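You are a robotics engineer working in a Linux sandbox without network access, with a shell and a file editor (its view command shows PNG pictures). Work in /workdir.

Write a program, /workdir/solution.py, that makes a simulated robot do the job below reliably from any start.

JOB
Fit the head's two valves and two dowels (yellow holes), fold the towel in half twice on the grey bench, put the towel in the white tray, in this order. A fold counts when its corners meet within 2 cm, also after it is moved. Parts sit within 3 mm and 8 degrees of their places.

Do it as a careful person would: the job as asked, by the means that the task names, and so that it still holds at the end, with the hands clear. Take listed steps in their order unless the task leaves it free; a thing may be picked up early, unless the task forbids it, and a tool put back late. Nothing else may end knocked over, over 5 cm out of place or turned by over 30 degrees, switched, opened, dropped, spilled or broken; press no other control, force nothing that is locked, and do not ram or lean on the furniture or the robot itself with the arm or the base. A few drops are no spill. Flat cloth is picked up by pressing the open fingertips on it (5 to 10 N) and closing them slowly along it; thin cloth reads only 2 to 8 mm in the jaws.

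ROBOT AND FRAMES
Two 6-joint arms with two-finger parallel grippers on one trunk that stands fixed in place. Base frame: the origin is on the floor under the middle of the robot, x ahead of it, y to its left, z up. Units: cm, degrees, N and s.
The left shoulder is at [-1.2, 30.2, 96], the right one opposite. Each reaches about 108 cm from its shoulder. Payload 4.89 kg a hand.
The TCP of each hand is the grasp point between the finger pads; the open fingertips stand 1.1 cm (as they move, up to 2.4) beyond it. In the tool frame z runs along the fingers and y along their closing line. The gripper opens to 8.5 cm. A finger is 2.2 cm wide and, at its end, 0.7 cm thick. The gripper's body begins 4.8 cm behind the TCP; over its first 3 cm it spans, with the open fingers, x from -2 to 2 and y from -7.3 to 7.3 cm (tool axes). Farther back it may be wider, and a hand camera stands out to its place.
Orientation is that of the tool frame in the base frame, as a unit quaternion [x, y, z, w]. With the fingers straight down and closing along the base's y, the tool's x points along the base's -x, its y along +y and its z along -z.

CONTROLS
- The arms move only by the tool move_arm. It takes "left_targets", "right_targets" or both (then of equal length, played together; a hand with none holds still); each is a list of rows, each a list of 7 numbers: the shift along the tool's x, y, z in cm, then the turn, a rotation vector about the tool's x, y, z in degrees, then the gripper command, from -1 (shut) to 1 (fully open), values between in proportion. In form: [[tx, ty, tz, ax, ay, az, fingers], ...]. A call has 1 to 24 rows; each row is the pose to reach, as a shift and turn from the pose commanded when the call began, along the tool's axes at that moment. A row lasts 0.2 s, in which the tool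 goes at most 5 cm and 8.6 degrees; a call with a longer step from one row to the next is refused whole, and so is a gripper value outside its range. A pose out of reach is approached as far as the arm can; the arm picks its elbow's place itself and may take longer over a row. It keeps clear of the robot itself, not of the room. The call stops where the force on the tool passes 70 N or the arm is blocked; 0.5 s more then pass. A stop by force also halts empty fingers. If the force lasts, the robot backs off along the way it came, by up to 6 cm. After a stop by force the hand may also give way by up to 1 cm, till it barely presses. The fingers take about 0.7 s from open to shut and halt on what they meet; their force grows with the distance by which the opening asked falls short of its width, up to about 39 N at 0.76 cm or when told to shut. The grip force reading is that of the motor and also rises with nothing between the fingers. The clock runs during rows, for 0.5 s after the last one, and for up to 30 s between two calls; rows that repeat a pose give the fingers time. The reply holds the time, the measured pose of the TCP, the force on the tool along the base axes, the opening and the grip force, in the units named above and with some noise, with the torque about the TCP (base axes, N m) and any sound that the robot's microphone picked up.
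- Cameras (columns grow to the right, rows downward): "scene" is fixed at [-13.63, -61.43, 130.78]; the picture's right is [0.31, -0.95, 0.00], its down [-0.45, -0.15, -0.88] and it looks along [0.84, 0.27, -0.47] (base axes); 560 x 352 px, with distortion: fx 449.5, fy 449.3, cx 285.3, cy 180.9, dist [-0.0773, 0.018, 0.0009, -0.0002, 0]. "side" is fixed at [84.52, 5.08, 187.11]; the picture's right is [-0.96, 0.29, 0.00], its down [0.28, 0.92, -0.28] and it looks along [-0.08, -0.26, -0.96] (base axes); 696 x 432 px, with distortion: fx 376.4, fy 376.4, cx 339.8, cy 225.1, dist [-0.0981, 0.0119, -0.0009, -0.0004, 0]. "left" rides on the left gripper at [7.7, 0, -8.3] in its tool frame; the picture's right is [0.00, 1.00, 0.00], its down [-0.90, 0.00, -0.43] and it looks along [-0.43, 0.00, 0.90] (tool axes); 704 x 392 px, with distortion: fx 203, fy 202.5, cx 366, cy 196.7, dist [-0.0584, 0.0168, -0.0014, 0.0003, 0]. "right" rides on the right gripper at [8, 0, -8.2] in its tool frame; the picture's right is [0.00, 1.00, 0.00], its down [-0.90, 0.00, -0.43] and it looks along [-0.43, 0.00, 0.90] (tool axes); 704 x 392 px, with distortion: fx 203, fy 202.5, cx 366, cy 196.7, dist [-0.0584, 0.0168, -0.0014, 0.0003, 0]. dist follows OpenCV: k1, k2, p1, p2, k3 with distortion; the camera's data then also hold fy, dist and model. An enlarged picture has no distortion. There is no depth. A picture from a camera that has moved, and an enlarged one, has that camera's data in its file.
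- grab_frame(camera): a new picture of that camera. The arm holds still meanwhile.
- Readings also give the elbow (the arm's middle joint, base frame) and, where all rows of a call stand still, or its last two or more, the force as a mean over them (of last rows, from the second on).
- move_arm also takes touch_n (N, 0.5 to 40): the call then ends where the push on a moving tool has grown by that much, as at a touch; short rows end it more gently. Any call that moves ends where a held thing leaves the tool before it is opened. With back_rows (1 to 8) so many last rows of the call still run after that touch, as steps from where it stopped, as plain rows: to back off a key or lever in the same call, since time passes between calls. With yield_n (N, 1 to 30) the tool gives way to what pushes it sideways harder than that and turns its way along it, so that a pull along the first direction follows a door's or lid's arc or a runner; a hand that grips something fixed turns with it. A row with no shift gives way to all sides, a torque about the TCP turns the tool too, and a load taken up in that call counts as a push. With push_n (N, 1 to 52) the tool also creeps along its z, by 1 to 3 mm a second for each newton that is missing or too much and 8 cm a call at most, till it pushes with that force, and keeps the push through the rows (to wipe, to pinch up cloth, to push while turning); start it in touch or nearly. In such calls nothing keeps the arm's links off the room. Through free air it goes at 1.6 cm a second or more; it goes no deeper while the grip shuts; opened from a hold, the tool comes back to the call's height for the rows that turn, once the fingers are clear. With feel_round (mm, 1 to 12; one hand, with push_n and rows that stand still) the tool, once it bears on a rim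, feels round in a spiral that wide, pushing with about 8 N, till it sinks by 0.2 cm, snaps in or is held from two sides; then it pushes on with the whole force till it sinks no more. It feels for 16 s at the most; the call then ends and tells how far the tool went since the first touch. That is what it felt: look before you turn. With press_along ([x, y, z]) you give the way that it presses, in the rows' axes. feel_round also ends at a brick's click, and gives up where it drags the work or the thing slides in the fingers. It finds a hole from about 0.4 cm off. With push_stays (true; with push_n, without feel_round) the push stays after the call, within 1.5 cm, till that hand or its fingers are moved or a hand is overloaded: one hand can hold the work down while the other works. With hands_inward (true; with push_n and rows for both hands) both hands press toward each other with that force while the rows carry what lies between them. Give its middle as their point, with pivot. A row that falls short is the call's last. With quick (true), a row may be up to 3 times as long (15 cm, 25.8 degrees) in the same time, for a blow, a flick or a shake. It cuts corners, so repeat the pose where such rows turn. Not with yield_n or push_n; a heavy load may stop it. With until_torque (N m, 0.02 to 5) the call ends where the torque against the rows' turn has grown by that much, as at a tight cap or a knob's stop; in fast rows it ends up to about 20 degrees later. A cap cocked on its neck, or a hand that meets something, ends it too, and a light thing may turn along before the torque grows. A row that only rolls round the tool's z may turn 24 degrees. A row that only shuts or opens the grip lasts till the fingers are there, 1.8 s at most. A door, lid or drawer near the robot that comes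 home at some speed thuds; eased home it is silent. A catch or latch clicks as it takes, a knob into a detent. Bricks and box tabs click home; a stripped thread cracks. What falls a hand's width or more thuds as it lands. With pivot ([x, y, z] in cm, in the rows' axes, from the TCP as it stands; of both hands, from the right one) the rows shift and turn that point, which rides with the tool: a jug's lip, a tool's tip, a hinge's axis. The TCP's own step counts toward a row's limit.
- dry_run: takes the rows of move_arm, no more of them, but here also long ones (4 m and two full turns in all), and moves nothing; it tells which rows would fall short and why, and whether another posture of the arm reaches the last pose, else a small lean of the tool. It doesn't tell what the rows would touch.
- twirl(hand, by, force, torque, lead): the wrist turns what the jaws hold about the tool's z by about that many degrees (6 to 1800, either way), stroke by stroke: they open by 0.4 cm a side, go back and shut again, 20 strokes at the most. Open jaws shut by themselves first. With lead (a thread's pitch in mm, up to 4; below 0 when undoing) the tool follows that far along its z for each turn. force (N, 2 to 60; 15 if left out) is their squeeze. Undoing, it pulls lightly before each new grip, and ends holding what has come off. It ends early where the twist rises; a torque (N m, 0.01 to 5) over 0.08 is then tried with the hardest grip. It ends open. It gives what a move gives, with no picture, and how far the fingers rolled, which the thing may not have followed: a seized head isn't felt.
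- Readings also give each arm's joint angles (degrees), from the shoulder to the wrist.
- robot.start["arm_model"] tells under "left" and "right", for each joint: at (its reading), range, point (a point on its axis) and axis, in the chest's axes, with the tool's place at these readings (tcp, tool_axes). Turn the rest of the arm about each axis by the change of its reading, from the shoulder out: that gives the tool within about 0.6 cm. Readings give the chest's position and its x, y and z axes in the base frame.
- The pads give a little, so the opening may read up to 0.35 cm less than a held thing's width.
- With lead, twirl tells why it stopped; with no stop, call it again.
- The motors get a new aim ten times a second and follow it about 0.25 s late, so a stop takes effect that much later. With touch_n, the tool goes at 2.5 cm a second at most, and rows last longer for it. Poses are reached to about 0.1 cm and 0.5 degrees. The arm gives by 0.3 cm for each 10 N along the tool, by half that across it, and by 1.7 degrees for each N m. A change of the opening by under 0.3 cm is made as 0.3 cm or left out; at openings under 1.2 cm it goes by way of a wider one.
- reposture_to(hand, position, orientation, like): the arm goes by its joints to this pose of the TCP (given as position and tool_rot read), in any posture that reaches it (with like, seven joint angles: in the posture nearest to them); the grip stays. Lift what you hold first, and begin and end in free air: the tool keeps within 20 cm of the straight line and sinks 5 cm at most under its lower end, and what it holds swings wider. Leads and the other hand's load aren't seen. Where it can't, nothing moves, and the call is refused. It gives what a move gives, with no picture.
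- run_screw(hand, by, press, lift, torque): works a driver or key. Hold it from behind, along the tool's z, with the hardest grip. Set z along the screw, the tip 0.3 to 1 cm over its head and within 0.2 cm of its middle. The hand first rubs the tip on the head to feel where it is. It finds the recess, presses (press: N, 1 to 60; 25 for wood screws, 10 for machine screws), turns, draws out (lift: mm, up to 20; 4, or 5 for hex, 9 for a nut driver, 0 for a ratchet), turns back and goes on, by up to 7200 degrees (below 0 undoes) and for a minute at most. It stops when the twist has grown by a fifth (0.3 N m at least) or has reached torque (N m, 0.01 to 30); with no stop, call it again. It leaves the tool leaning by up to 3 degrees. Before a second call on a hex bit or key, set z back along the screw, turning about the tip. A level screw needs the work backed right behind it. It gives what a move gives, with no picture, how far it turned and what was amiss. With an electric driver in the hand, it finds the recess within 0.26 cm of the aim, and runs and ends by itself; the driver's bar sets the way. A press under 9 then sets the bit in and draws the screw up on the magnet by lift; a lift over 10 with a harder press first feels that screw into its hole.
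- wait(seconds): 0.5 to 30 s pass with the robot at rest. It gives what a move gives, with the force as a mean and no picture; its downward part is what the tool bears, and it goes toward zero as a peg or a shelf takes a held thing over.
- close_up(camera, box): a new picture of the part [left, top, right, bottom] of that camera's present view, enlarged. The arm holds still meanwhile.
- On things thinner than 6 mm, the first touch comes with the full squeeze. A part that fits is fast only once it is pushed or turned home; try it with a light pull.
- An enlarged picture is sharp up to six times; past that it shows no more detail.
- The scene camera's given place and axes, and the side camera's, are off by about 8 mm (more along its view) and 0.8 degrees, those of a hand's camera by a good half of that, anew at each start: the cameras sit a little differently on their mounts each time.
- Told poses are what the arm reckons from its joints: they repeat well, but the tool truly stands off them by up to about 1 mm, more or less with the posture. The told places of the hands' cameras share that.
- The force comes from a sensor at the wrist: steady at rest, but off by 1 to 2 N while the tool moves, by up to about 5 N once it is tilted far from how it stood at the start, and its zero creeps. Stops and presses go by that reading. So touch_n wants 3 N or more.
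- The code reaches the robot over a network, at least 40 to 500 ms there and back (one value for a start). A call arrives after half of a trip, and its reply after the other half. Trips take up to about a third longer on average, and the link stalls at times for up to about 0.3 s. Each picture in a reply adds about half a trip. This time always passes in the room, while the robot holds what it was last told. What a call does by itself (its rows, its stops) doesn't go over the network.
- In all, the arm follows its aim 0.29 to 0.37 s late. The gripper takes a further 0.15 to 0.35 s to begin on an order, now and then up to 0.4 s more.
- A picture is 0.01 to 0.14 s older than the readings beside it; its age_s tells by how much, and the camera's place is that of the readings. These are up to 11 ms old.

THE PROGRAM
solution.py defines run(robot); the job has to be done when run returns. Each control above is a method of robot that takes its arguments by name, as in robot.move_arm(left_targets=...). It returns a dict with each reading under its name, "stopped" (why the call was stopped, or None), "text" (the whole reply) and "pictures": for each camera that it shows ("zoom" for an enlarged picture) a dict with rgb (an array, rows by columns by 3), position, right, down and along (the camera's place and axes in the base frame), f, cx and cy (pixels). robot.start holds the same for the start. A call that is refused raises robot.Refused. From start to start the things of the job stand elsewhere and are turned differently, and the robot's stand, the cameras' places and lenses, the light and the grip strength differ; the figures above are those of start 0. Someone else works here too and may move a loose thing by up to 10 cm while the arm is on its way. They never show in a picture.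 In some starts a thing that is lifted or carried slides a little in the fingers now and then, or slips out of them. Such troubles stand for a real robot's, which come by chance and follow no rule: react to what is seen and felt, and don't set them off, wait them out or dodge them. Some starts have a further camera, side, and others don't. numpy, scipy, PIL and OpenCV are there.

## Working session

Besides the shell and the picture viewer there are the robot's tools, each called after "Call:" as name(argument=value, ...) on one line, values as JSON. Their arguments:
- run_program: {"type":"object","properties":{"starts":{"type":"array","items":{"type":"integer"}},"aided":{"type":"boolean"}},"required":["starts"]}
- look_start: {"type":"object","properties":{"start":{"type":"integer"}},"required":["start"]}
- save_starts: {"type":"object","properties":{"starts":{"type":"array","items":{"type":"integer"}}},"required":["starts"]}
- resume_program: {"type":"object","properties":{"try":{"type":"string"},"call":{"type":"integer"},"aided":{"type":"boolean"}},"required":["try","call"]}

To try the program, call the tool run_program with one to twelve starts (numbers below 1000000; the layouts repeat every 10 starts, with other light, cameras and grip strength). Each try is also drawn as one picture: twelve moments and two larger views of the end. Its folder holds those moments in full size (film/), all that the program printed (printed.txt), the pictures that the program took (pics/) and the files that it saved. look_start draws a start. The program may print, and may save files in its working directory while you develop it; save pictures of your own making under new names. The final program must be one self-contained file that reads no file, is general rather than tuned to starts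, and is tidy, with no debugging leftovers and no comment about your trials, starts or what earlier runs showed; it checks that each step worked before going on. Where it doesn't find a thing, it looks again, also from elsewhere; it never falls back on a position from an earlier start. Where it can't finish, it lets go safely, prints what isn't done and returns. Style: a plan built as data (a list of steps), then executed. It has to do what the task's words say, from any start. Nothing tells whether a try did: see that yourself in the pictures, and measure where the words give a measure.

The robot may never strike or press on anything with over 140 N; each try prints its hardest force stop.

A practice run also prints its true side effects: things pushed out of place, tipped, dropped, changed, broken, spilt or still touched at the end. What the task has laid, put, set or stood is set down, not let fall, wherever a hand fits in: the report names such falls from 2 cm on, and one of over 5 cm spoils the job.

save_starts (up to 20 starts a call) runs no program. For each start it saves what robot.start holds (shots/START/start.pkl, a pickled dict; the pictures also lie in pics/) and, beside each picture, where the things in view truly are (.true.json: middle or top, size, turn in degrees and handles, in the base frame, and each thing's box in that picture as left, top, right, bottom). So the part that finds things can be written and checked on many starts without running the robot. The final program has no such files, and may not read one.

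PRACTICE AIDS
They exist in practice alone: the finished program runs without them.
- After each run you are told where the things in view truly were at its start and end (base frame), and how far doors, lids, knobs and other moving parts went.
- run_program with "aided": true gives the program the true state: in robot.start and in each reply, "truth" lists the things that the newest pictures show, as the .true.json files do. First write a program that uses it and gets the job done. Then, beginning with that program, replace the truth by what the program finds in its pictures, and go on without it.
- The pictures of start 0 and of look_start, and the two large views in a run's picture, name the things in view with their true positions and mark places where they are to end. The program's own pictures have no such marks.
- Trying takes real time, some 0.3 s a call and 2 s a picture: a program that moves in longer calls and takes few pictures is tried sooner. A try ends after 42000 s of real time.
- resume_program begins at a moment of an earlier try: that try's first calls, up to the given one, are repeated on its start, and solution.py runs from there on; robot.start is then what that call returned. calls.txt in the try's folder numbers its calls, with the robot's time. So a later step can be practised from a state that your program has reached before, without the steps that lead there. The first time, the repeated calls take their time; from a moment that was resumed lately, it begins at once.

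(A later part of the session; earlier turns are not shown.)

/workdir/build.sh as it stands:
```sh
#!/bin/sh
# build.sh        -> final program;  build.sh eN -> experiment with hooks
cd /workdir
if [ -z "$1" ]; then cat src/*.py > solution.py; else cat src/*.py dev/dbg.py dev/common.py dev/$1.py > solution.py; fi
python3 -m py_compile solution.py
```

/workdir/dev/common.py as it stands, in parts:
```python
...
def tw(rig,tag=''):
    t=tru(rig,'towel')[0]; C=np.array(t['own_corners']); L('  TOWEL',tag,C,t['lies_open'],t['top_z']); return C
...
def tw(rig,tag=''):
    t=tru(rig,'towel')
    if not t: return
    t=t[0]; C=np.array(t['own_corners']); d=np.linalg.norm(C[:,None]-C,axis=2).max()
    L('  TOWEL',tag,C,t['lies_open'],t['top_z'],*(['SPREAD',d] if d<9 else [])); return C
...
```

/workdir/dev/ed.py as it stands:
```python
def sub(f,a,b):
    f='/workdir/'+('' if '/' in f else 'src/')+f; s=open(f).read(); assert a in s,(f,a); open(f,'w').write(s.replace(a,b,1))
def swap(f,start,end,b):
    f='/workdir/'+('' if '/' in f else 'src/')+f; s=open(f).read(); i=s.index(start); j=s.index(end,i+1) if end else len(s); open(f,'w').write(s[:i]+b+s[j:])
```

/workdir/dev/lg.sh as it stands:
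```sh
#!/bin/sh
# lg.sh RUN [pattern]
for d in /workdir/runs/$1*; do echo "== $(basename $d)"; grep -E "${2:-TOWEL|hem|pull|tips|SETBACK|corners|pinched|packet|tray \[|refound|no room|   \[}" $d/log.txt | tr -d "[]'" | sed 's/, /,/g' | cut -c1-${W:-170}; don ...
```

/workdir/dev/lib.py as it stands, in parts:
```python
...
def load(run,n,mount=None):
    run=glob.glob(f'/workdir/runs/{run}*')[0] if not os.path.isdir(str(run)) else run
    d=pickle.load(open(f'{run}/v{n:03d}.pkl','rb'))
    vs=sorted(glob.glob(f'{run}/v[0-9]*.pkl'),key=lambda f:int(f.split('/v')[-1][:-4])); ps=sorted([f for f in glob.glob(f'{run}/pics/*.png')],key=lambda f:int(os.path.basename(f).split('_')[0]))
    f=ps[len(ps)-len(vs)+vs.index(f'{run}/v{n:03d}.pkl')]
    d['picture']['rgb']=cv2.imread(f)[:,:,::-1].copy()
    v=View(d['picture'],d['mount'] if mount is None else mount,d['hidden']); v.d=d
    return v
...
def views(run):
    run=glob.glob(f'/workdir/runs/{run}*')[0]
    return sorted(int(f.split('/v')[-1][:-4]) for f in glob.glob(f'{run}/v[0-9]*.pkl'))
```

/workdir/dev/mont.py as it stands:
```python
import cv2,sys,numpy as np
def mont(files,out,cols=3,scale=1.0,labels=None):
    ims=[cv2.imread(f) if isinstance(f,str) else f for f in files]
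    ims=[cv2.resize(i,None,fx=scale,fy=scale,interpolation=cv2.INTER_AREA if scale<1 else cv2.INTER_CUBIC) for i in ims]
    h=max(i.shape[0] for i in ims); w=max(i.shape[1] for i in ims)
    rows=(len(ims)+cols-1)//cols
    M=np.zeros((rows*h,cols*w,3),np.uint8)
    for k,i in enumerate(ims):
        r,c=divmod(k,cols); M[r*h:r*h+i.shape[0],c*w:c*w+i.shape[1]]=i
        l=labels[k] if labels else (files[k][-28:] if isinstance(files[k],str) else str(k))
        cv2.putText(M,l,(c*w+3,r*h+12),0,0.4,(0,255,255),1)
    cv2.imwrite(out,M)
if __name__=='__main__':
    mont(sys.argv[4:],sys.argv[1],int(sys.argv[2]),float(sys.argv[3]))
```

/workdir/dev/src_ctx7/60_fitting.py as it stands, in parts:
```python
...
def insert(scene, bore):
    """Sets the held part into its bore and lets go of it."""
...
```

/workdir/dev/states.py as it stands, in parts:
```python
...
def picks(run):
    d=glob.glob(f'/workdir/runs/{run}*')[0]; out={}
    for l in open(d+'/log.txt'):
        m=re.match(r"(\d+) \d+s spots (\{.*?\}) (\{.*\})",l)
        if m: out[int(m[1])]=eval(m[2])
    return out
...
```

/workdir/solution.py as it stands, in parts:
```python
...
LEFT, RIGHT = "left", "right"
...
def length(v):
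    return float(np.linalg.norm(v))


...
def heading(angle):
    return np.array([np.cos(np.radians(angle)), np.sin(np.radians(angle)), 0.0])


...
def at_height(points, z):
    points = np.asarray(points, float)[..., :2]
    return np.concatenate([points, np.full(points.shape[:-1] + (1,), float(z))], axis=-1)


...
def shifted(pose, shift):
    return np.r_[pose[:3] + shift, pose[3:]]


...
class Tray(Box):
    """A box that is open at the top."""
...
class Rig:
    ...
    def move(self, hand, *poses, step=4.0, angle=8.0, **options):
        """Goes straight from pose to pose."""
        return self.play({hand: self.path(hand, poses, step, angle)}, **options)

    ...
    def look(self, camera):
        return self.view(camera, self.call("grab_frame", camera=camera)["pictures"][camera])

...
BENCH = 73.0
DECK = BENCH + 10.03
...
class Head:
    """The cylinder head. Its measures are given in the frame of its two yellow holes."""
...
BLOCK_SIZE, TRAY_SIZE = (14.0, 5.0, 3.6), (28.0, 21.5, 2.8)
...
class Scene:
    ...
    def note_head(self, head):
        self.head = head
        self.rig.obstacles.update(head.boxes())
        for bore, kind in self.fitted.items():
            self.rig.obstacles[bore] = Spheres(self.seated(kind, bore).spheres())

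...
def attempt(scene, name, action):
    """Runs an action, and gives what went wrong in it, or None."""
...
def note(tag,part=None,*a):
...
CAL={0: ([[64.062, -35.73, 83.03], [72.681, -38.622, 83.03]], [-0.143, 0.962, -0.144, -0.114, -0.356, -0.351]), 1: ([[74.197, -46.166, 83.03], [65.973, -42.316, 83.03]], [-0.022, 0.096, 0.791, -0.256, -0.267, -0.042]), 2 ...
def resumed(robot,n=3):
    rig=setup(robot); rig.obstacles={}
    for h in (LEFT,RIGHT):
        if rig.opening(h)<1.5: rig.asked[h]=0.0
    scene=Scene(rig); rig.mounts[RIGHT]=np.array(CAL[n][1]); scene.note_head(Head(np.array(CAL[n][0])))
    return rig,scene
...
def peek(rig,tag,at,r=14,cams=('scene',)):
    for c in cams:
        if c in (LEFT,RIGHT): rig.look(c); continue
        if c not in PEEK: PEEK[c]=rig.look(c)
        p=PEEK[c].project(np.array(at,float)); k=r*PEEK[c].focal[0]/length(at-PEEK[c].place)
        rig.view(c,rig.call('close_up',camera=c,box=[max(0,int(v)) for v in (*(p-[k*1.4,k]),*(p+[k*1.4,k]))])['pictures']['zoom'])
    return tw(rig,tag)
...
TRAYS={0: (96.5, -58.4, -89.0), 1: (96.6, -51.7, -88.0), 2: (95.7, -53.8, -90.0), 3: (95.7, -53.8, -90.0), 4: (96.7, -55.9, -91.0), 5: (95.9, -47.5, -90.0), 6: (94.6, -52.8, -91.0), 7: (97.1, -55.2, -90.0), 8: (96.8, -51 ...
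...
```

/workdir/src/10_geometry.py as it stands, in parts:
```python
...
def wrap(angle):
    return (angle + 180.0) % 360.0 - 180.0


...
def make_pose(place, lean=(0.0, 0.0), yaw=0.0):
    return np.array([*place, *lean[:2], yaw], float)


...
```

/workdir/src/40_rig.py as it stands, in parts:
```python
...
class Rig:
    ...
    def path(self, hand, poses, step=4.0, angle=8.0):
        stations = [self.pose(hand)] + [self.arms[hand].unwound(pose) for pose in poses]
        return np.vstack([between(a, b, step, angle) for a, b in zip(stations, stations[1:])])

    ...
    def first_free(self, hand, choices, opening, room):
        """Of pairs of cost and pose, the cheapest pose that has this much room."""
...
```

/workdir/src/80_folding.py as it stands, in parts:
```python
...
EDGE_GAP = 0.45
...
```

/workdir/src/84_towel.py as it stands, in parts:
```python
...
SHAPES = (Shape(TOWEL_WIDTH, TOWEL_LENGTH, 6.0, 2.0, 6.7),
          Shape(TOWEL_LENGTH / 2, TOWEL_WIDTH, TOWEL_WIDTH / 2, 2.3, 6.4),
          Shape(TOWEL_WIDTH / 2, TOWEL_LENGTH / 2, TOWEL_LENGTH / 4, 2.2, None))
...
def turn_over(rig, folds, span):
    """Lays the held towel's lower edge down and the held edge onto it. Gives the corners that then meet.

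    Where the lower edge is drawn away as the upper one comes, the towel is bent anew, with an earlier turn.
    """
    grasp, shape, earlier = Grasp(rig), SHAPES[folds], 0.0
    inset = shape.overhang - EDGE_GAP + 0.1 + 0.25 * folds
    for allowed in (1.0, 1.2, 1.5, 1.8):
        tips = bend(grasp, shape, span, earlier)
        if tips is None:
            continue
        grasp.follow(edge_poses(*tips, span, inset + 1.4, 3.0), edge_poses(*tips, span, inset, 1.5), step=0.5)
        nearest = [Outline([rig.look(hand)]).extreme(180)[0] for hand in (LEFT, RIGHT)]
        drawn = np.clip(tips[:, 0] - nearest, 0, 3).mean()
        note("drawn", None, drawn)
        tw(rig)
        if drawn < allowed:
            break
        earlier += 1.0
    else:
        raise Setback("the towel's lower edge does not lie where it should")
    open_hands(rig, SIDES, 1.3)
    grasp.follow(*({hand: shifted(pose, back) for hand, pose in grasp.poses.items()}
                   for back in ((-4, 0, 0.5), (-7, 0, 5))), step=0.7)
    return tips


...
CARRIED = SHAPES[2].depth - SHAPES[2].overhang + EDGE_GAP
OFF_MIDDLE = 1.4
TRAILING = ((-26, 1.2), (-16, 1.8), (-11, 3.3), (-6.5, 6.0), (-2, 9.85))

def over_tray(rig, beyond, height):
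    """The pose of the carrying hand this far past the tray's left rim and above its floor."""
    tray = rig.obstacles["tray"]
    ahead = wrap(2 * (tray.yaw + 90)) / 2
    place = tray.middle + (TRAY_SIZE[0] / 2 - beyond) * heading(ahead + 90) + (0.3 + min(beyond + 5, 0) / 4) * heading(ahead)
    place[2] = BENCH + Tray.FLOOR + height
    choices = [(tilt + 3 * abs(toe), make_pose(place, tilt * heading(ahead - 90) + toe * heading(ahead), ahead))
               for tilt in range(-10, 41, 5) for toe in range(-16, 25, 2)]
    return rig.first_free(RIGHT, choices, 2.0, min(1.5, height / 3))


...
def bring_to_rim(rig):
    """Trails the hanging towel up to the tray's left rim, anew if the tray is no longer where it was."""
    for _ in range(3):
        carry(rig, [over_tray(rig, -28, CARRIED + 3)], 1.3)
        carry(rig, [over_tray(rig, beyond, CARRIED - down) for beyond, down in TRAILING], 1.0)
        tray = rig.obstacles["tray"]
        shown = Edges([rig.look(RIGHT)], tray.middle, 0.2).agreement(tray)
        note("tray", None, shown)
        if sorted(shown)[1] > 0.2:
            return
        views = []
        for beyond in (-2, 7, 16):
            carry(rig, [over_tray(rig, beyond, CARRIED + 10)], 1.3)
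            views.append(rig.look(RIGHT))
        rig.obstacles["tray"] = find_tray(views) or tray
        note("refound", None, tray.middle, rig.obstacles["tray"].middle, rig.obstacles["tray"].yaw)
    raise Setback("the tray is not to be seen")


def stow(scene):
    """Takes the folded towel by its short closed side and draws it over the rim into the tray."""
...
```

View /tmp/m.png

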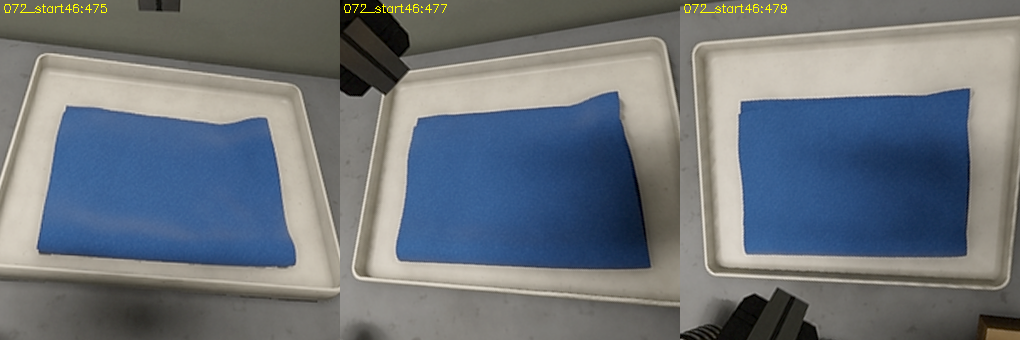

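```bash
cd /workdir && python3 -c "
import pickle
d=pickle.load(open('runs/072_start46/v479.pkl','rb')); print(d['mount'].round(3).tolist())
for t in d['truth']: print(t)
"; cat dev/lib.py; cat dev/ed.py; cat dev/old_84_flipped.txt | tail -75
```

```text
[-0.43, 0.242, -0.557, -0.242, -0.094, 0.456]
{'name': 'scraped cylinder head', 'centre': [70.8, -41.5, 78.0], 'size': [17.8, 21.5, 10.0], 'yaw': -12.0, 'tilt': 0, 'foot_top_z': [73.0, 83.0]}
{'name': 'big lapped valve', 'centre': [71.3, -41.6, 77.8], 'size': [2.8, 2.8, 7.8], 'yaw': 110.0, 'tilt': 0, 'foot_top_z': [73.8, 81.7]}
{'name': 'small lapped valve', 'centre': [70.5, -44.5, 77.7], 'size': [2.4, 2.4, 7.8], 'yaw': -53.0, 'tilt': 0, 'foot_top_z': [73.8, 81.6]}
{'name': 'dowel sleeve', 'centre': [72.6, -47.2, 83.2], 'size': [0.9, 0.9, 2.0], 'yaw': -161.0, 'tilt': 0, 'foot_top_z': [82.2, 84.2]}
{'name': 'dowel sleeve', 'centre': [69.1, -38.8, 83.2], 'size': [0.9, 0.9, 2.0], 'yaw': 8.0, 'tilt': 1, 'foot_top_z': [82.2, 84.2]}
{'name': 'towel', 'centre': [93.2, -52.5, 73.9], 'corners': [[100.7, -42.5, 73.5], [86.0, -42.7, 73.6], [86.2, -63.4, 73.9], [100.3, -62.6, 75.3]], 'top_z': 75.9, 'own_corners': [[100.7, -42.5, 73.5], [98.0, -42.6, 73.5], [95.0, -42.7, 73.5], [99.4, -42.4, 74.0]], 'lies_open': 0.25}
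{'name': 'grey bench', 'top': [83.5, -28.8, 73.0], 'size': [89.5, 50.5], 'yaw': -90.0}
{'name': 'white tray', 'top': [94.6, -52.8, 73.4], 'size': [26.8, 20.2], 'yaw': -91.0}
{'name': 'white tray', 'centre': [94.6, -52.8, 74.4], 'size': [28.0, 21.5, 2.8], 'yaw': -91.0, 'tilt': 0, 'foot_top_z': [73.0, 75.8]}
{'name': 'valve block', 'centre': [73.4, -67.1, 75.2], 'size': [5.0, 14.0, 4.4], 'yaw': -93.0, 'tilt': 0, 'foot_top_z': [73.0, 77.4]}
import glob,pickle,sys,os
for f in sorted(glob.glob('/workdir/src/*.py')): exec(compile(open(f).read(),f,'exec'))
def note(*a): print(*a)
from mont import mont
np.set_printoptions(precision=2,suppress=True,linewidth=160)
class Fake:
    def __init__(s,n): s.start=pickle.load(open(f'/workdir/shots/{n}/start.pkl','rb'))
def load(run,n,mount=None):
    run=glob.glob(f'/workdir/runs/{run}*')[0] if not os.path.isdir(str(run)) else run
    d=pickle.load(open(f'{run}/v{n:03d}.pkl','rb'))
    vs=sorted(glob.glob(f'{run}/v[0-9]*.pkl'),key=lambda f:int(f.split('/v')[-1][:-4])); ps=sorted([f for f in glob.glob(f'{run}/pics/*.png')],key=lambda f:int(os.path.basename(f).split('_')[0]))
    f=ps[len(ps)-len(vs)+vs.index(f'{run}/v{n:03d}.pkl')]
    d['picture']['rgb']=cv2.imread(f)[:,:,::-1].copy()
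    v=View(d['picture'],d['mount'] if mount is None else mount,d['hidden']); v.d=d
    return v
def bgr(v): return np.ascontiguousarray(v.rgb[:,:,::-1])
def views(run):
    run=glob.glob(f'/workdir/runs/{run}*')[0]
    return sorted(int(f.split('/v')[-1][:-4]) for f in glob.glob(f'{run}/v[0-9]*.pkl'))
def sub(f,a,b):
    f='/workdir/'+('' if '/' in f else 'src/')+f; s=open(f).read(); assert a in s,(f,a); open(f,'w').write(s.replace(a,b,1))
def swap(f,start,end,b):
    f='/workdir/'+('' if '/' in f else 'src/')+f; s=open(f).read(); i=s.index(start); j=s.index(end,i+1) if end else len(s); open(f,'w').write(s[:i]+b+s[j:])

# ---------------------------------------------------------------- putting the towel away

CARRIED = SHAPES[2].depth - SHAPES[2].overhang + EDGE_GAP
OFF_MIDDLE = 1.4


def over_tray(rig, beyond, height):
    """The pose of the carrying hand this far past the tray's left rim and above its floor."""
    tray = rig.obstacles["tray"]
    ahead = wrap(2 * (tray.yaw + 90)) / 2
    place = tray.middle + (TRAY_SIZE[0] / 2 - beyond) * heading(ahead + 90) - OFF_MIDDLE * heading(ahead)
    place[2] = BENCH + Tray.FLOOR + height
    choices = [(tilt + 3 * abs(toe), make_pose(place, tilt * heading(ahead - 90) + toe * heading(ahead), ahead))
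               for tilt in range(-10, 41, 5) for toe in range(-16, 25, 2)]
    return rig.first_free(RIGHT, choices, 2.0, min(1.5, height / 3))


def carry(rig, poses, step):
    rig.move(RIGHT, *poses, step=step)
    note("carry", None, poses[-1], rig.opening(RIGHT))
    check_hold(rig, [RIGHT])


def bring_to_rim(rig):
    """Trails the hanging towel up to the tray's left rim, anew if the tray is no longer where it was."""
    for _ in range(3):
        carry(rig, [over_tray(rig, -21, CARRIED + 3)], 1.3)
        carry(rig, [over_tray(rig, *spot) for spot in np.linspace((-17, CARRIED - 1), (-2, 9), 3)], 1.0)
        tray = rig.obstacles["tray"]
        shown = Edges([rig.look(RIGHT)], tray.middle, 0.2).agreement(tray)
        note("tray", None, shown)
        if sorted(shown)[1] > 0.2:
            return
        views = []
        for beyond in (-2, 7, 16):
            carry(rig, [over_tray(rig, beyond, CARRIED + 10)], 1.3)
            views.append(rig.look(RIGHT))
        rig.obstacles["tray"] = find_tray(views) or tray
        note("refound", None, tray.middle, rig.obstacles["tray"].middle, rig.obstacles["tray"].yaw)
    raise Setback("the tray is not to be seen")


def stow(scene):
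    """Takes the folded towel by its short closed side and draws it over the rim into the tray."""
    rig, end = scene.rig, (TRAY_SIZE[0] - SHAPES[2].depth) / 2 + CARRIED - 1.5
    take_edge(scene, *edge_to_take(scene, 2), {RIGHT: (-OFF_MIDDLE, 90)})
    peeling = (((1, 0, 2), 25), ((4, 0, 5), 0), ((12, 0, CARRIED - 3), 0), ((12, 0, CARRIED + 4), 0))
    carry(rig, [make_pose(rig.pose(RIGHT)[:3] + shift, (lean, 0), 90) for shift, lean in peeling], 1.3)
    bring_to_rim(rig)
    carry(rig, [over_tray(rig, *spot) for spot in ((2, 9), (6, 9), (9.5, 7), (13, 5), (17, 3.4), (end, 1.8))], 1.0)
    rig.grip(RIGHT, 1.6)
    carry(rig, [over_tray(rig, *spot) for spot in ((end + 1, 3), (end + 2, 3.5), (end + 2, 8))], 0.7)
    tray = rig.obstacles["tray"]
    corners = packet(look_at_towel(scene, tray.middle, CLOTH + Tray.FLOOR + 0.4), SHAPES[2], -90)
    if (np.abs((corners - tray.middle) @ tray.axes) > tray.half).any():
        raise Setback("the towel does not lie within the tray")


def put_towel_down(scene):
    """Gets the hands clear after a setback, and lays the towel on the bench if they still hold it."""
    rig = scene.rig
    rig.stand(RIGHT, 3)
    free = [hand for hand in (LEFT, RIGHT) if not holds_cloth(rig, hand)]
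    for hand in free:
        for _ in range(2):
            if rig.pose(hand)[2] < BENCH + 4:
                rig.shift(hand, 2.0 * UP - 5.0 * axes_of(rig.pose(hand))[:, 2], step=1.0)
        if len(free) == 1:
            rig.travel(hand, REST[hand])
    if len(free) < 2:
        scene.towel = scene.folds = None
        lay_out(rig, TOWEL_LENGTH - 2.0)
```

```bash
cd /workdir && cat > dev/e43.py <<'E'
# resume at "taken" of the stow with stepwise truth: append HOLES,MR,TRAY
def carry(rig, poses, step):
    for p in poses:
        rig.move(RIGHT,p,step=step); rig.look(RIGHT); note('carry',None,p); peek(rig,'',p[:3]-[0,-4,7],15)
def take_edge(*a): pass
def edge_to_take(*a): return 0,0
def run(robot):
    rig,scene=resumed(robot,0)
    rig.mounts[RIGHT]=np.array(MR,float)
    scene.note_head(Head(at_height(HOLES,DECK)))
    rig.obstacles['tray']=Tray((*TRAYS[TRAY][:2],BENCH+1.4),TRAY_SIZE,TRAYS[TRAY][2])
    attempt(scene,'stow',stow)
E
./build.sh e43; echo "HOLES=[[72.6,-47.2],[69.1,-38.8]];MR=[-0.43, 0.242, -0.557, -0.242, -0.094, 0.456];TRAY=6" >> solution.py; sed -n 458,464p runs/072_start46/calls.txt | cut -c1-200
```

```text
458 1136.7 s move_arm
459 1141.6 s move_arm
460 1144.3 s move_arm
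461 1147.5 s move_arm
462 1147.9 s grab_frame
463 1152.1 s move_arm
464 1155.8 s move_arm
```

Call:
resume_program(try="072_start46", call=461, aided=true)

```text
start 46: the program ran to its end; ended at 1241 s after 69 calls; force stops 0; side effects: none; picture: runs/073_start46/film.png
truly, at the start (base frame, cm): scraped cylinder head middle [70.4, -42.0, 78.0], turned -14.0 degrees; big lapped valve middle [76.3, -59.1, 73.8], turned -70.0 degrees; small lapped valve middle [62.7, -59.8, 73.7], turned 86.0 degrees; dowel sleeve middle [68.7, -65.1, 77.6], turned -93.0 degrees; dowel sleeve middle [68.5, -68.5, 77.6], turned -93.0 degrees; towel middle [76.1, -12.8, 74.9], its own corners [[75.7, -16.2, 73.1], [83.9, -20.7, 75.8], [84.2, -5.9, 73.1], [63.2, -5.2, 73.1]], 29% lying open; grey bench top [83.5, -28.8, 73.0], turned -90.0 degrees; white tray top [94.6, -52.8, 73.4], turned -91.0 degrees
truly, at the end (base frame, cm): scraped cylinder head middle [70.8, -41.5, 78.0], turned -12.0 degrees; big lapped valve middle [71.3, -41.6, 77.8], turned 110.0 degrees; small lapped valve middle [70.5, -44.5, 77.7], turned -53.0 degrees; dowel sleeve middle [72.6, -47.2, 83.2], turned -161.0 degrees; dowel sleeve middle [69.1, -38.8, 83.2], turned 8.0 degrees; towel middle [93.4, -52.5, 73.9], its own corners [[100.9, -42.5, 73.5], [98.2, -42.6, 73.5], [95.1, -42.6, 73.5], [99.6, -42.3, 73.9]], 25% lying open; grey bench top [83.5, -28.8, 73.0], turned -90.0 degrees; white tray top [94.6, -52.8, 73.4], turned -91.0 degrees; white tray middle [94.6, -52.8, 74.4], turned -91.0 degrees; valve block middle [73.4, -67.1, 75.2], turned -93.0 degrees
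```

```bash
cd /workdir && W=200 dev/lg.sh 073 "carry|TOWEL|packet"; cat dev/show.py; python3 - <<'E'
import sys; sys.path.insert(0,'dev')
from lib import *
print([(n,load('073',n).d['camera']) for n in views('073')])
E
```

```text
== 073_start46
2 1151s carry 57.94,-10.38,75.48,25.0,0.0,-90.0
  TOWEL  75.4,-16.7,73.4,75.5,-16.5,73.3,75.3,-16.6,73.1,75.3,-15.8,73.8 0.24 77.2 SPREAD 1.06
6 1156s carry 60.94,-10.38,78.48,0.0,0.0,-90.0
  TOWEL  75.4,-16.7,73.4,75.5,-16.5,73.3,75.3,-16.6,73.1,75.3,-15.8,73.8 0.2 80.6 SPREAD 1.06
9 1160s carry 68.94,-10.38,89.33,0.0,0.0,-90.0
  TOWEL  74.8,-16.7,73.3,74.6,-16.5,73.1,74.3,-16.7,73.1,75.0,-15.6,73.6 0.1 91.4 SPREAD 1.4
12 1164s carry 68.94,-10.38,96.33,0.0,0.0,-90.0
  TOWEL  69.0,-16.2,77.5,68.0,-15.4,77.4,67.2,-15.7,77.5,70.1,-15.6,77.8 0.05 98.3 SPREAD 2.92
15 1170s carry 89.88,-10.71,95.25,2.17,9.96,-1.0
  TOWEL  96.0,-10.1,76.7,94.5,-11.2,76.4,94.0,-12.2,76.4,95.7,-8.8,77.2 0.06 97.5 SPREAD 3.88
18 1174s carry 90.35,-12.72,91.05,0.17,10.0,-1.0
  TOWEL  96.4,-10.3,73.1,95.0,-12.2,73.1,94.2,-13.6,73.1,95.6,-8.4,73.2 0.08 93.1 SPREAD 5.39
21 1179s carry 92.67,-22.76,90.45,0.17,10.0,-1.0
  TOWEL  99.0,-16.5,73.1,93.5,-20.5,73.1,92.5,-21.1,73.1,97.8,-16.2,73.2 0.1 92.5 SPREAD 7.96
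24 1182s carry 93.84,-27.78,88.95,0.17,10.0,-1.0
  TOWEL  99.9,-19.4,73.1,93.7,-23.8,73.1,92.6,-24.1,73.1,98.5,-19.1,73.2 0.13 90.9 SPREAD 8.68
27 1186s carry 94.88,-32.3,86.25,0.17,10.0,-1.0
  TOWEL  100.1,-20.7,73.1,93.6,-24.9,73.1,92.5,-25.1,73.1,98.7,-20.6,73.1 0.16 88.2 SPREAD 8.78
30 1190s carry 95.18,-36.81,82.4,0.17,10.0,-1.0
  TOWEL  100.4,-22.8,73.1,93.5,-25.7,73.1,92.4,-25.7,73.1,99.1,-22.6,73.2 0.19 84.4 SPREAD 8.51
34 1194s carry 95.11,-40.81,82.4,0.17,10.0,-1.0
  TOWEL  100.6,-26.7,73.1,93.6,-29.4,73.1,92.5,-29.4,73.1,99.3,-26.4,73.2 0.19 84.4 SPREAD 8.54
37 1198s carry 95.04,-44.81,82.4,0.17,10.0,-1.0
  TOWEL  101.4,-30.1,73.1,94.1,-32.4,73.1,93.0,-32.2,73.1,100.1,-29.7,73.2 0.2 84.4 SPREAD 8.66
40 1202s carry 94.98,-48.31,80.4,0.17,10.0,-1.0
  TOWEL  101.1,-32.2,73.1,94.7,-35.4,73.1,93.1,-34.8,73.1,99.8,-31.8,73.2 0.22 82.4 SPREAD 8.41
43 1205s carry 94.92,-51.81,78.4,0.17,10.0,-1.0
  TOWEL  100.8,-36.5,74.5,98.7,-38.0,73.4,95.2,-36.9,73.9,99.7,-36.1,75.4 0.21 80.4 SPREAD 5.65
46 1209s carry 94.85,-55.8,76.8,0.09,5.0,-1.0
  TOWEL  101.1,-39.2,73.8,98.3,-39.3,73.5,95.3,-39.3,73.5,99.8,-39.3,75.1 0.23 78.8 SPREAD 5.81
49 1212s carry 94.78,-59.85,75.2,-0.09,-5.0,-1.0
  TOWEL  100.9,-42.5,73.5,98.2,-42.6,73.5,95.1,-42.6,73.5,99.6,-42.4,73.9 0.23 77.6 SPREAD 5.8
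53 1218s carry 94.76,-60.85,76.4,-0.17,-10.0,-1.0
  TOWEL  100.9,-42.5,73.5,98.2,-42.6,73.5,95.1,-42.6,73.5,99.6,-42.4,73.9 0.25 76.8 SPREAD 5.8
56 1221s carry 94.74,-61.85,76.9,-0.17,-10.0,-1.0
  TOWEL  100.9,-42.5,73.5,98.2,-42.6,73.5,95.1,-42.6,73.5,99.6,-42.3,73.9 0.25 76.0 SPREAD 5.8
59 1225s carry 94.74,-61.85,81.4,-0.17,-10.0,-1.0
  TOWEL  100.9,-42.5,73.5,98.2,-42.6,73.5,95.1,-42.6,73.5,99.6,-42.3,73.9 0.25 76.0 SPREAD 5.8
  TOWEL  100.9,-42.5,73.5,98.2,-42.6,73.5,95.1,-42.6,73.5,99.6,-42.3,73.9 0.25 76.0 SPREAD 5.8
67 1240s packet 86.17,-63.35,99.7,-62.65,100.5,-42.44,86.19,-42.54 -1.15,-0.37,-0.4,0.21 -0.49 0.8 0.0
import sys; sys.path.insert(0,'/workdir/dev')
from lib import *
# show.py cols scale run:n,n,n run:n ...   (n=all for all)
ims=[];labs=[]
if os.path.exists('/tmp/m.png'): os.remove('/tmp/m.png')
for a in sys.argv[3:]:
    run,ns=a.split(':')
    vs=views(run)
    for n in (vs if ns=='all' else [vs[int(k)] if int(k)<0 else int(k) for k in ns.split(',')]):
        im=bgr(load(run,n))
        if os.environ.get('G'): im=(255*(im/255.)**float(os.environ['G'])).astype(np.uint8)
        ims.append(im); labs.append(f'{run}:{n}')
mont(ims,'/tmp/m.png',int(sys.argv[1]),float(sys.argv[2]),labs)
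[(2, 'right'), (3, 'scene'), (4, 'scene'), (6, 'right'), (7, 'scene'), (9, 'right'), (10, 'scene'), (12, 'right'), (13, 'scene'), (15, 'right'), (16, 'scene'), (18, 'right'), (19, 'scene'), (21, 'right'), (22, 'scene'), (24, 'right'), (25, 'scene'), (27, 'right'), (28, 'scene'), (30, 'right'), (31, 'scene'), (32, 'right'), (34, 'right'), (35, 'scene'), (37, 'right'), (38, 'scene'), (40, 'right'), (41, 'scene'), (43, 'right'), (44, 'scene'), (46, 'right'), (47, 'scene'), (49, 'right'), (50, 'scene'), (53, 'right'), (54, 'scene'), (56, 'right'), (57, 'scene'), (59, 'right'), (60, 'scene'), (63, 'right'), (65, 'right'), (67, 'right')]
```

```bash
cd /workdir && G=0.7 python3 dev/show.py 4 0.6 073:7,10,13,16,19,22,25,31,9,12,15,21; python3 -c "
import cv2; print(cv2.imread('/tmp/m.png').shape)"
```

```text
(705, 1688, 3)
```

View /tmp/m.png

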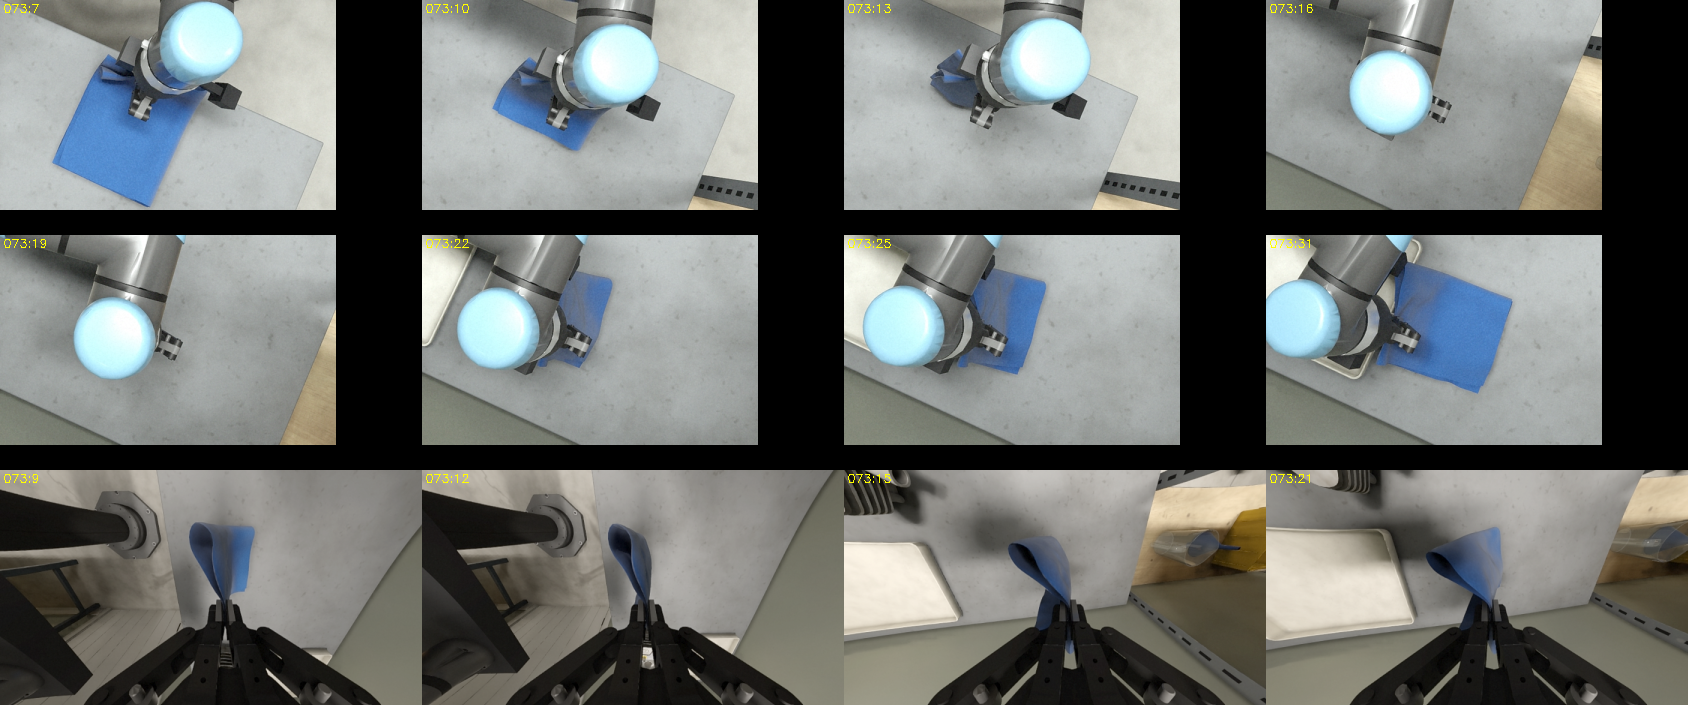

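```bash
cd /workdir && cp -r src dev/src_ctx8 && cat > dev/p1.py <<'E'
from ed import *
f='84_towel.py'
sub(f,'TRAILING = ((-26, 1.2), (-16, 1.8), (-11, 3.3), (-6.5, 6.0), (-2, 9.85))','OVER_RIM = ((3, CARRIED), (7, 16.8), (10, 13.5), (13, 9.5), (16, 5.5), (18.5, 3.2))')
sub(f,' + (0.3 + min(beyond + 5, 0) / 4) * heading(ahead)',' + 0.8 * heading(ahead)')
sub(f,'''        carry(rig, [over_tray(rig, -28, CARRIED + 3)], 1.3)
        carry(rig, [over_tray(rig, beyond, CARRIED - down) for beyond, down in TRAILING], 1.0)
''','''        carry(rig, [shifted(over_tray(rig, -12, CARRIED + 3), (-6, 14, 0)), over_tray(rig, -12, CARRIED + 3), over_tray(rig, -6, CARRIED)], 1.3)
''')
sub(f,'for spot in ((2, 9), (6, 9), (9.5, 7), (13, 5), (17, 3.4), (end, 1.8))]','for spot in (*OVER_RIM, (end, 1.8))]')
E
python3 dev/p1.py; cat > dev/stow.sh <<'E'
#!/bin/sh
# stow.sh RUN : build e43 for the stow's "taken" moment of that run, and tell the call
cd /workdir; ./build.sh ${2:-e43}; python3 - "$1" <<'P'
import sys,glob,pickle,re
d=glob.glob('runs/'+sys.argv[1]+'*')[0]
n=[int(l.split()[0]) for l in open(d+'/log.txt') if re.match(r"\d+ \d+s taken \['right'",l) and 'left' not in l][0]
v=pickle.load(open(f'{d}/v{n+1:03d}.pkl','rb')); last=sorted(glob.glob(d+'/v[0-9]*.pkl'))[-1]
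m=pickle.load(open(last,'rb'))['mount'].round(3).tolist()
holes=[t['centre'][:2] for t in v['truth'] if 'dowel' in t['name']]
k=int(d.split('start')[1])%10
open('solution.py','a').write(f"HOLES={holes};MR={m};TRAY={k}\nif length(np.subtract(HOLES[0],HOLES[1])-np.subtract(*CAL[TRAY][0])[:2])>12: HOLES=HOLES[::-1]\n")
print(d,n,holes)
P
E
chmod +x dev/stow.sh; for r in 072_start48 072_start49 072_start57 072_start46; do dev/stow.sh $r; done; sed -i "s/; peek(rig,'',p\[:3\]-\[0,-4,7\],15)/; tw(rig)/" dev/e43.py;  dev/stow.sh 072_start46
```

```text
runs/072_start48 474 [[67.5, -38.0], [74.5, -43.8]]
runs/072_start49 402 [[64.8, -43.8], [73.8, -42.5]]
runs/072_start57 488 [[75.2, -37.6], [66.1, -37.8]]
runs/072_start46 461 [[72.6, -47.2], [69.1, -38.8]]
runs/072_start46 461 [[72.6, -47.2], [69.1, -38.8]]
```

Call:
resume_program(try="072_start46", call=461, aided=true)

```text
start 46: the program ran to its end; ended at 1221 s after 45 calls; force stops 0; side effects: none; picture: runs/074_start46/film.png
truly, at the start (base frame, cm): scraped cylinder head middle [70.4, -42.0, 78.0], turned -14.0 degrees; big lapped valve middle [76.3, -59.1, 73.8], turned -70.0 degrees; small lapped valve middle [62.7, -59.8, 73.7], turned 86.0 degrees; dowel sleeve middle [68.7, -65.1, 77.6], turned -93.0 degrees; dowel sleeve middle [68.5, -68.5, 77.6], turned -93.0 degrees; towel middle [76.1, -12.8, 74.9], its own corners [[75.7, -16.2, 73.1], [83.9, -20.7, 75.8], [84.2, -5.9, 73.1], [63.2, -5.2, 73.1]], 29% lying open; grey bench top [83.5, -28.8, 73.0], turned -90.0 degrees; white tray top [94.6, -52.8, 73.4], turned -91.0 degrees
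truly, at the end (base frame, cm): scraped cylinder head middle [70.8, -41.5, 78.0], turned -12.0 degrees; big lapped valve middle [71.3, -41.6, 77.8], turned 110.0 degrees; small lapped valve middle [70.5, -44.5, 77.7], turned -53.0 degrees; dowel sleeve middle [72.6, -47.2, 83.2], turned -161.0 degrees; dowel sleeve middle [69.1, -38.8, 83.2], turned 8.0 degrees; towel middle [94.5, -52.6, 73.8], its own corners [[102.2, -42.8, 73.9], [102.2, -43.1, 73.7], [102.4, -43.3, 73.7], [100.9, -42.7, 74.1]], 26% lying open; grey bench top [83.5, -28.8, 73.0], turned -90.0 degrees; white tray top [94.6, -52.8, 73.4], turned -91.0 degrees; white tray middle [94.6, -52.8, 74.4], turned -91.0 degrees; valve block middle [73.4, -67.1, 75.2], turned -93.0 degrees
```

```bash
cd /workdir && W=200 dev/lg.sh 074 "carry|TOWEL|packet|tray|SETB" | tail -n +8
```

```text
8 1161s carry 68.94,-10.38,96.33,0.0,0.0,-90.0
  TOWEL  68.8,-16.2,77.6,68.0,-15.6,77.6,67.6,-16.1,77.6,69.9,-15.6,77.8 0.05 98.4 SPREAD 2.36
10 1166s carry 89.85,-12.82,95.25,6.17,9.89,-1.0
  TOWEL  97.0,-12.7,77.0,95.7,-13.6,76.7,95.2,-14.5,76.6,96.9,-11.4,77.5 0.06 97.7 SPREAD 3.65
12 1171s carry 95.85,-26.82,95.25,6.17,9.89,-1.0
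  TOWEL  102.7,-27.0,76.9,101.3,-27.8,76.6,100.7,-28.7,76.5,102.6,-25.6,77.4 0.06 97.6 SPREAD 3.75
14 1174s carry 95.75,-32.82,92.25,4.17,9.93,-1.0
  TOWEL  102.5,-32.4,73.8,101.5,-33.3,73.6,101.3,-34.3,73.5,102.1,-31.1,74.2 0.07 94.5 SPREAD 3.37
15 1174s tray 0.74,0.76,0.7,0.65
17 1178s carry 95.59,-41.82,92.25,4.17,9.93,-1.0
  TOWEL  103.1,-38.1,74.4,102.9,-38.3,74.4,103.5,-38.5,74.7,102.1,-37.7,74.6 0.09 94.5 SPREAD 1.62
19 1182s carry 95.52,-45.82,90.2,2.17,9.96,-1.0
  TOWEL  103.1,-37.5,74.4,103.0,-37.7,74.5,103.4,-38.2,74.5,102.0,-37.3,74.6 0.14 92.4 SPREAD 1.67
21 1184s carry 95.47,-48.81,86.9,2.17,9.96,-1.0
  TOWEL  103.1,-37.2,75.3,103.0,-37.4,75.2,103.4,-37.9,75.0,102.0,-37.1,75.4 0.18 89.1 SPREAD 1.66
23 1187s carry 95.42,-51.81,82.9,0.17,10.0,-1.0
  TOWEL  102.7,-40.7,73.9,102.8,-41.0,73.7,102.9,-41.2,73.7,101.5,-40.5,74.1 0.18 84.9 SPREAD 1.62
25 1190s carry 95.36,-54.81,78.9,0.09,5.0,-1.0
  TOWEL  102.7,-40.6,73.9,102.7,-40.8,73.7,102.9,-41.1,73.6,101.4,-40.4,74.1 0.21 81.0 SPREAD 1.73
27 1193s carry 95.32,-57.31,76.6,0.0,-0.0,-1.0
  TOWEL  102.5,-41.2,73.9,102.6,-41.4,73.7,102.8,-41.7,73.7,101.3,-41.1,74.1 0.23 78.6 SPREAD 1.66
29 1196s carry 95.28,-59.86,75.2,-0.09,-5.0,-1.0
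  TOWEL  102.2,-42.8,73.9,102.3,-43.0,73.7,102.5,-43.3,73.7,100.9,-42.7,74.1 0.23 77.5 SPREAD 1.75
32 1200s carry 95.26,-60.86,76.4,-0.17,-10.0,-1.0
  TOWEL  102.2,-42.8,73.9,102.2,-43.1,73.7,102.4,-43.3,73.7,100.9,-42.7,74.1 0.26 75.1 SPREAD 1.66
34 1202s carry 95.24,-61.86,76.9,-0.17,-10.0,-1.0
  TOWEL  102.2,-42.8,73.9,102.2,-43.1,73.7,102.4,-43.3,73.7,100.9,-42.7,74.1 0.26 75.1 SPREAD 1.66
36 1206s carry 95.24,-61.86,81.4,-0.17,-10.0,-1.0
  TOWEL  102.2,-42.8,73.9,102.2,-43.1,73.7,102.4,-43.3,73.7,100.9,-42.7,74.1 0.26 75.1 SPREAD 1.66
  TOWEL  102.2,-42.8,73.9,102.2,-43.1,73.7,102.4,-43.3,73.7,100.9,-42.7,74.1 0.26 75.1 SPREAD 1.66
43 1220s packet 86.5,-63.02,100.68,-63.61,101.99,-42.95,87.64,-42.3 -0.51,0.1,-0.34,0.15 -0.25 0.17 0.0
```

```bash
cd /workdir && cat dev/packets.py; python3 dev/packets.py 055 056 06 07 2>&1 | cut -c1-200 | tail -50
```

```text
import sys,glob,re,numpy as np
np.set_printoptions(precision=1,suppress=True,floatmode='fixed',sign=' ',linewidth=200)
def C(l): return np.array(eval(l[l.index('[['):l.index(']]')+2]))
out={'F1':[],'F2':[],'T':[]}
for a in sys.argv[1:]:
  for d in sorted(glob.glob(f'/workdir/runs/{a}*')):
    L=open(d+'/log.txt').read().split('\n'); T=None; order=[1,2,3,0]; step=''
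    for i,l in enumerate(L):
        if 'STEP' in l: step=l
        if 'TOWEL' in l: T=C(l)
        if ' tips ' in l and 'TOWEL' in L[i+1] and 'again' not in step:
            A=C(L[i+1]); low=np.argsort(A[:,2])[:2]; top=np.argsort(A[:,2])[2:]
            low=low[np.argsort(-A[low,1])]; top=top[np.argsort(-A[top,1])]; order=[top[1],low[1],low[0],top[0]]
        if ' packet ' in l and 'STEP' not in L[i-1] and T is not None:
            Q=T[order]; rest=l[l.index(']]')+2:].replace(', ',',')
            if 'tray' in step or 'again' in step:
                k='T' if 'tray' in step else 'F2'; E=(Q-Q.mean(0))*([-1,-1,1] if k=='T' else 1)
                out[k].append(f"{d.split('/')[-1]} {k} x{E[:,0]} y{E[:,1]} {np.linalg.norm(E[:,None]-E,axis=2).max():.2f} |{rest}")
            else: out['F1'].append(f"{d.split('/')[-1]} F1 L{(Q[3]-Q[2])[:2]} R{(Q[0]-Q[1])[:2]} |{rest}")
for k in out: print('\n'.join(out[k]))
055_start43 F1 L[-0.3 -1.0] R[ 0.2 -1.4] | [-0.21,0.78,0.0,0.23] -0.49 0.34 0.0
055_start45 F1 L[ 0.4  0.2] R[ 0.3 -0.1] | [-0.32,-0.05,0.03,0.6] -0.23 0.19 0.0
061_start44 F1 L[-0.8 -1.3] R[ 1.3 -1.6] | [-0.1,1.31,-0.09,0.1] -0.77 0.32 0.0
062_start44 F1 L[-0.2 -0.7] R[ 1.0 -1.1] | [-0.07,0.58,-0.2,0.27] -0.56 0.25 0.0
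064_start44 F1 L[-1.1  0.6] R[-6.1  0.2] | [-0.95,-0.29,-0.56,0.34] -0.48 0.38 0.0
065_start44 F1 L[-0.9  0.4] R[-6.0  0.1] | [-0.59,-0.42,-0.5,0.33] -0.4 0.26 0.0
066_start44 F1 L[-0.7  0.4] R[-0.3  0.0] | [-0.68,0.54,-0.14,-0.04] -0.53 0.31 0.0
067_start47 F1 L[ 0.2  0.0] R[ 0.5 -0.1] | [-0.05,0.08,-0.15,0.44] -0.2 0.16 0.0
072_start46 F1 L[ 0.2 -0.7] R[ 0.1 -0.2] | [-0.1,0.52,-0.15,0.33] -0.31 0.12 0.0
072_start48 F1 L[ 0.1  0.7] R[ 0.3  0.3] | [-0.41,0.1,-0.15,0.41] -0.16 0.25 0.0
072_start49 F1 L[ 0.6  0.4] R[ 0.1  0.1] | [-0.16,0.16,-0.28,0.55] -0.45 0.12 0.0
072_start57 F1 L[ 0.1  0.0] R[-0.1  0.3] | [-0.11,0.08,-0.14,0.47] -0.31 0.11 0.0
073_start46 F1 L[ 1.3 -0.2] R[ 3.1  0.0] | [-1.15,-0.37,-0.4,0.21] -0.49 0.8 0.0
074_start46 F1 L[ 1.3 -0.1] R[-0.2  0.2] | [-0.51,0.1,-0.34,0.15] -0.25 0.17 0.0
055_start43 F2 x[-0.5 -0.1 -0.1  0.8] y[ 0.4  0.4 -0.3 -0.6] 1.82 | [0.05,0.59,0.21,0.11] -0.43 0.1 0.0
055_start45 F2 x[-0.1 -0.4  0.3  0.3] y[ 0.4  0.2 -0.3 -0.2] 0.92 | [0.08,0.42,0.12,0.08] -0.42 0.25 0.0
062_start44 F2 x[-0.6 -0.2  0.1  0.8] y[ 0.8  0.1 -0.3 -0.5] 1.92 | [0.1,0.58,0.17,0.21] -0.53 0.12 0.0
067_start47 F2 x[ 0.1 -0.2  0.1  0.0] y[ 0.2 -0.0 -0.1 -0.0] 0.64 | [0.02,-0.09,0.21,0.32] -0.32 0.12 0.0
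072_start46 F2 x[-0.2 -0.1 -0.3  0.6] y[ 0.1 -0.1 -0.1  0.1] 1.06 | [0.01,-0.06,0.08,0.19] -0.18 0.17 0.0
072_start48 F2 x[ 0.4 -0.6  0.3 -0.2] y[ 0.0  0.2 -0.2 -0.1] 1.02 | [-0.14,-0.32,0.16,0.3] -0.34 0.24 0.0
072_start49 F2 x[ 0.2 -0.7  0.5  0.1] y[-0.0  0.4 -0.1 -0.1] 1.30 | [-0.36,0.32,0.36,0.11] -0.53 0.16 0.0
072_start57 F2 x[ 0.4 -0.4 -0.0  0.2] y[-0.2 -0.1  0.1  0.1] 0.83 | [0.1,0.01,0.38,0.28] -0.31 0.15 0.0
055_start43 T x[-0.4  0.2  0.1  0.2] y[-0.2  0.3 -0.1  0.1] 0.90 | [-0.09,-0.0,-0.12,-0.18] -0.41 0.18 0.0
055_start45 T x[-0.6  0.4  0.1  0.1] y[-0.6 -0.2 -0.2  1.0] 1.82 | [-0.21,-0.07,-0.38,0.03] -1.19 0.36 0.0
062_start44 T x[-0.7  0.2  0.2  0.4] y[-0.3  0.0 -0.1  0.3] 1.49 | [-0.14,-0.09,-0.31,-0.32] -0.26 0.14 0.0
063_start44 T x[ 4.1 -1.9 -1.6 -0.6] y[ 0.2  0.5 -0.0 -0.6] 6.01 | [-0.84,-0.34,-0.44,0.39] -0.53 0.27 0.0
067_start47 T x[ 0.0 -0.5 -0.1  0.5] y[ 0.3  0.3 -0.1 -0.4] 1.24 | [-0.27,0.4,0.1,-0.07] -0.36 0.26 0.0
072_start46 T x[ 3.3  0.3 -2.4 -1.1] y[ 0.1  0.0 -0.1 -0.2] 5.70 | [-1.03,-0.26,-0.53,0.19] -0.46 0.7 0.0
072_start48 T x[ 0.5 -0.7 -0.1  0.4] y[ 0.1  0.3  0.1 -0.7] 1.52 | [-0.37,0.43,0.43,-0.17] -0.5 0.3 0.0
072_start49 T x[ 0.2 -0.6  0.1  0.5] y[ 0.1  0.3 -0.0 -0.3] 1.25 | [-0.48,0.18,0.14,-0.14] -0.47 0.31 0.0
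072_start57 T x[ 0.2 -0.5 -0.1  0.5] y[ 0.1 -0.0  0.1 -0.0] 1.04 | [-0.53,-0.33,0.16,0.13] -0.27 0.12 0.0
```

```bash
cd /workdir && cat > dev/p1.py <<'E'
from ed import *
f='84_towel.py'
swap(f,'CARRIED = SHAPES','def carry(','''CARRIED = SHAPES[2].depth - SHAPES[2].overhang + EDGE_GAP
OFF_MIDDLE = 1.4
LAID = (TRAY_SIZE[0] - SHAPES[2].depth) / 2 + CARRIED - 1.5
OVER_RIM = ((3, CARRIED), (7, 16.8), (10, 13.5), (13, 9.5), (16, 5.5), (18.5, 3.2), (LAID, 1.8))


def over_tray(rig, beyond, height, aside=0.8):
    """The pose of the carrying hand this far past the tray's left rim and above its floor."""
    tray = rig.obstacles["tray"]
    ahead = wrap(2 * (tray.yaw + 90)) / 2
    place = tray.middle + (TRAY_SIZE[0] / 2 - beyond) * heading(ahead + 90) + aside * heading(ahead)
    place[2] = BENCH + Tray.FLOOR + height
    choices = [(tilt + 3 * abs(toe), make_pose(place, tilt * heading(ahead - 90) + toe * heading(ahead), ahead))
               for tilt in range(-10, 41, 5) for toe in range(-16, 25, 2)]
    return rig.first_free(RIGHT, choices, 2.0, min(1.5, height / 3))


''')
sub(f,'''        carry(rig, [shifted(over_tray(rig, -12, CARRIED + 3), (-6, 14, 0)), over_tray(rig, -12, CARRIED + 3), over_tray(rig, -6, CARRIED)], 1.3)
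''','''        carry(rig, [over_tray(rig, *spot) for spot in ((-26, CARRIED + 3, -5), (-12, CARRIED + 3), (-6, CARRIED + 1))], 1.3)
''')
sub(f,'OVER_RIM = ((3, CARRIED),','OVER_RIM = ((-4, CARRIED + 0.2), (3, CARRIED),')
sub(f,'Trails the hanging towel up','Brings the hanging towel up')
sub(f,'rig, end = scene.rig, (TRAY_SIZE[0] - SHAPES[2].depth) / 2 + CARRIED - 1.5','rig = scene.rig')
sub(f,'(*OVER_RIM, (end, 1.8))','OVER_RIM')
sub(f,'((end + 1, 3), (end + 2, 3.5), (end + 2, 8))','((LAID + 1, 3), (LAID + 2, 3.5), (LAID + 2, 8))')
sub(f,'inset = shape.overhang - EDGE_GAP + 0.1 + 0.25 * folds','inset = shape.overhang - EDGE_GAP')
E
python3 dev/p1.py; cat > dev/e46.py <<'E'
# resume at "taken" of the stow, production motion: append HOLES,MR,TRAY
_carry=carry
def carry(rig, poses, step):
    _carry(rig,poses,step); rig.look(RIGHT); tw(rig)
E
tail -n +5 dev/e43.py >> dev/e46.py; dev/stow.sh 072_start48 e46
```

```text
runs/072_start48 474 [[67.5, -38.0], [74.5, -43.8]]
```

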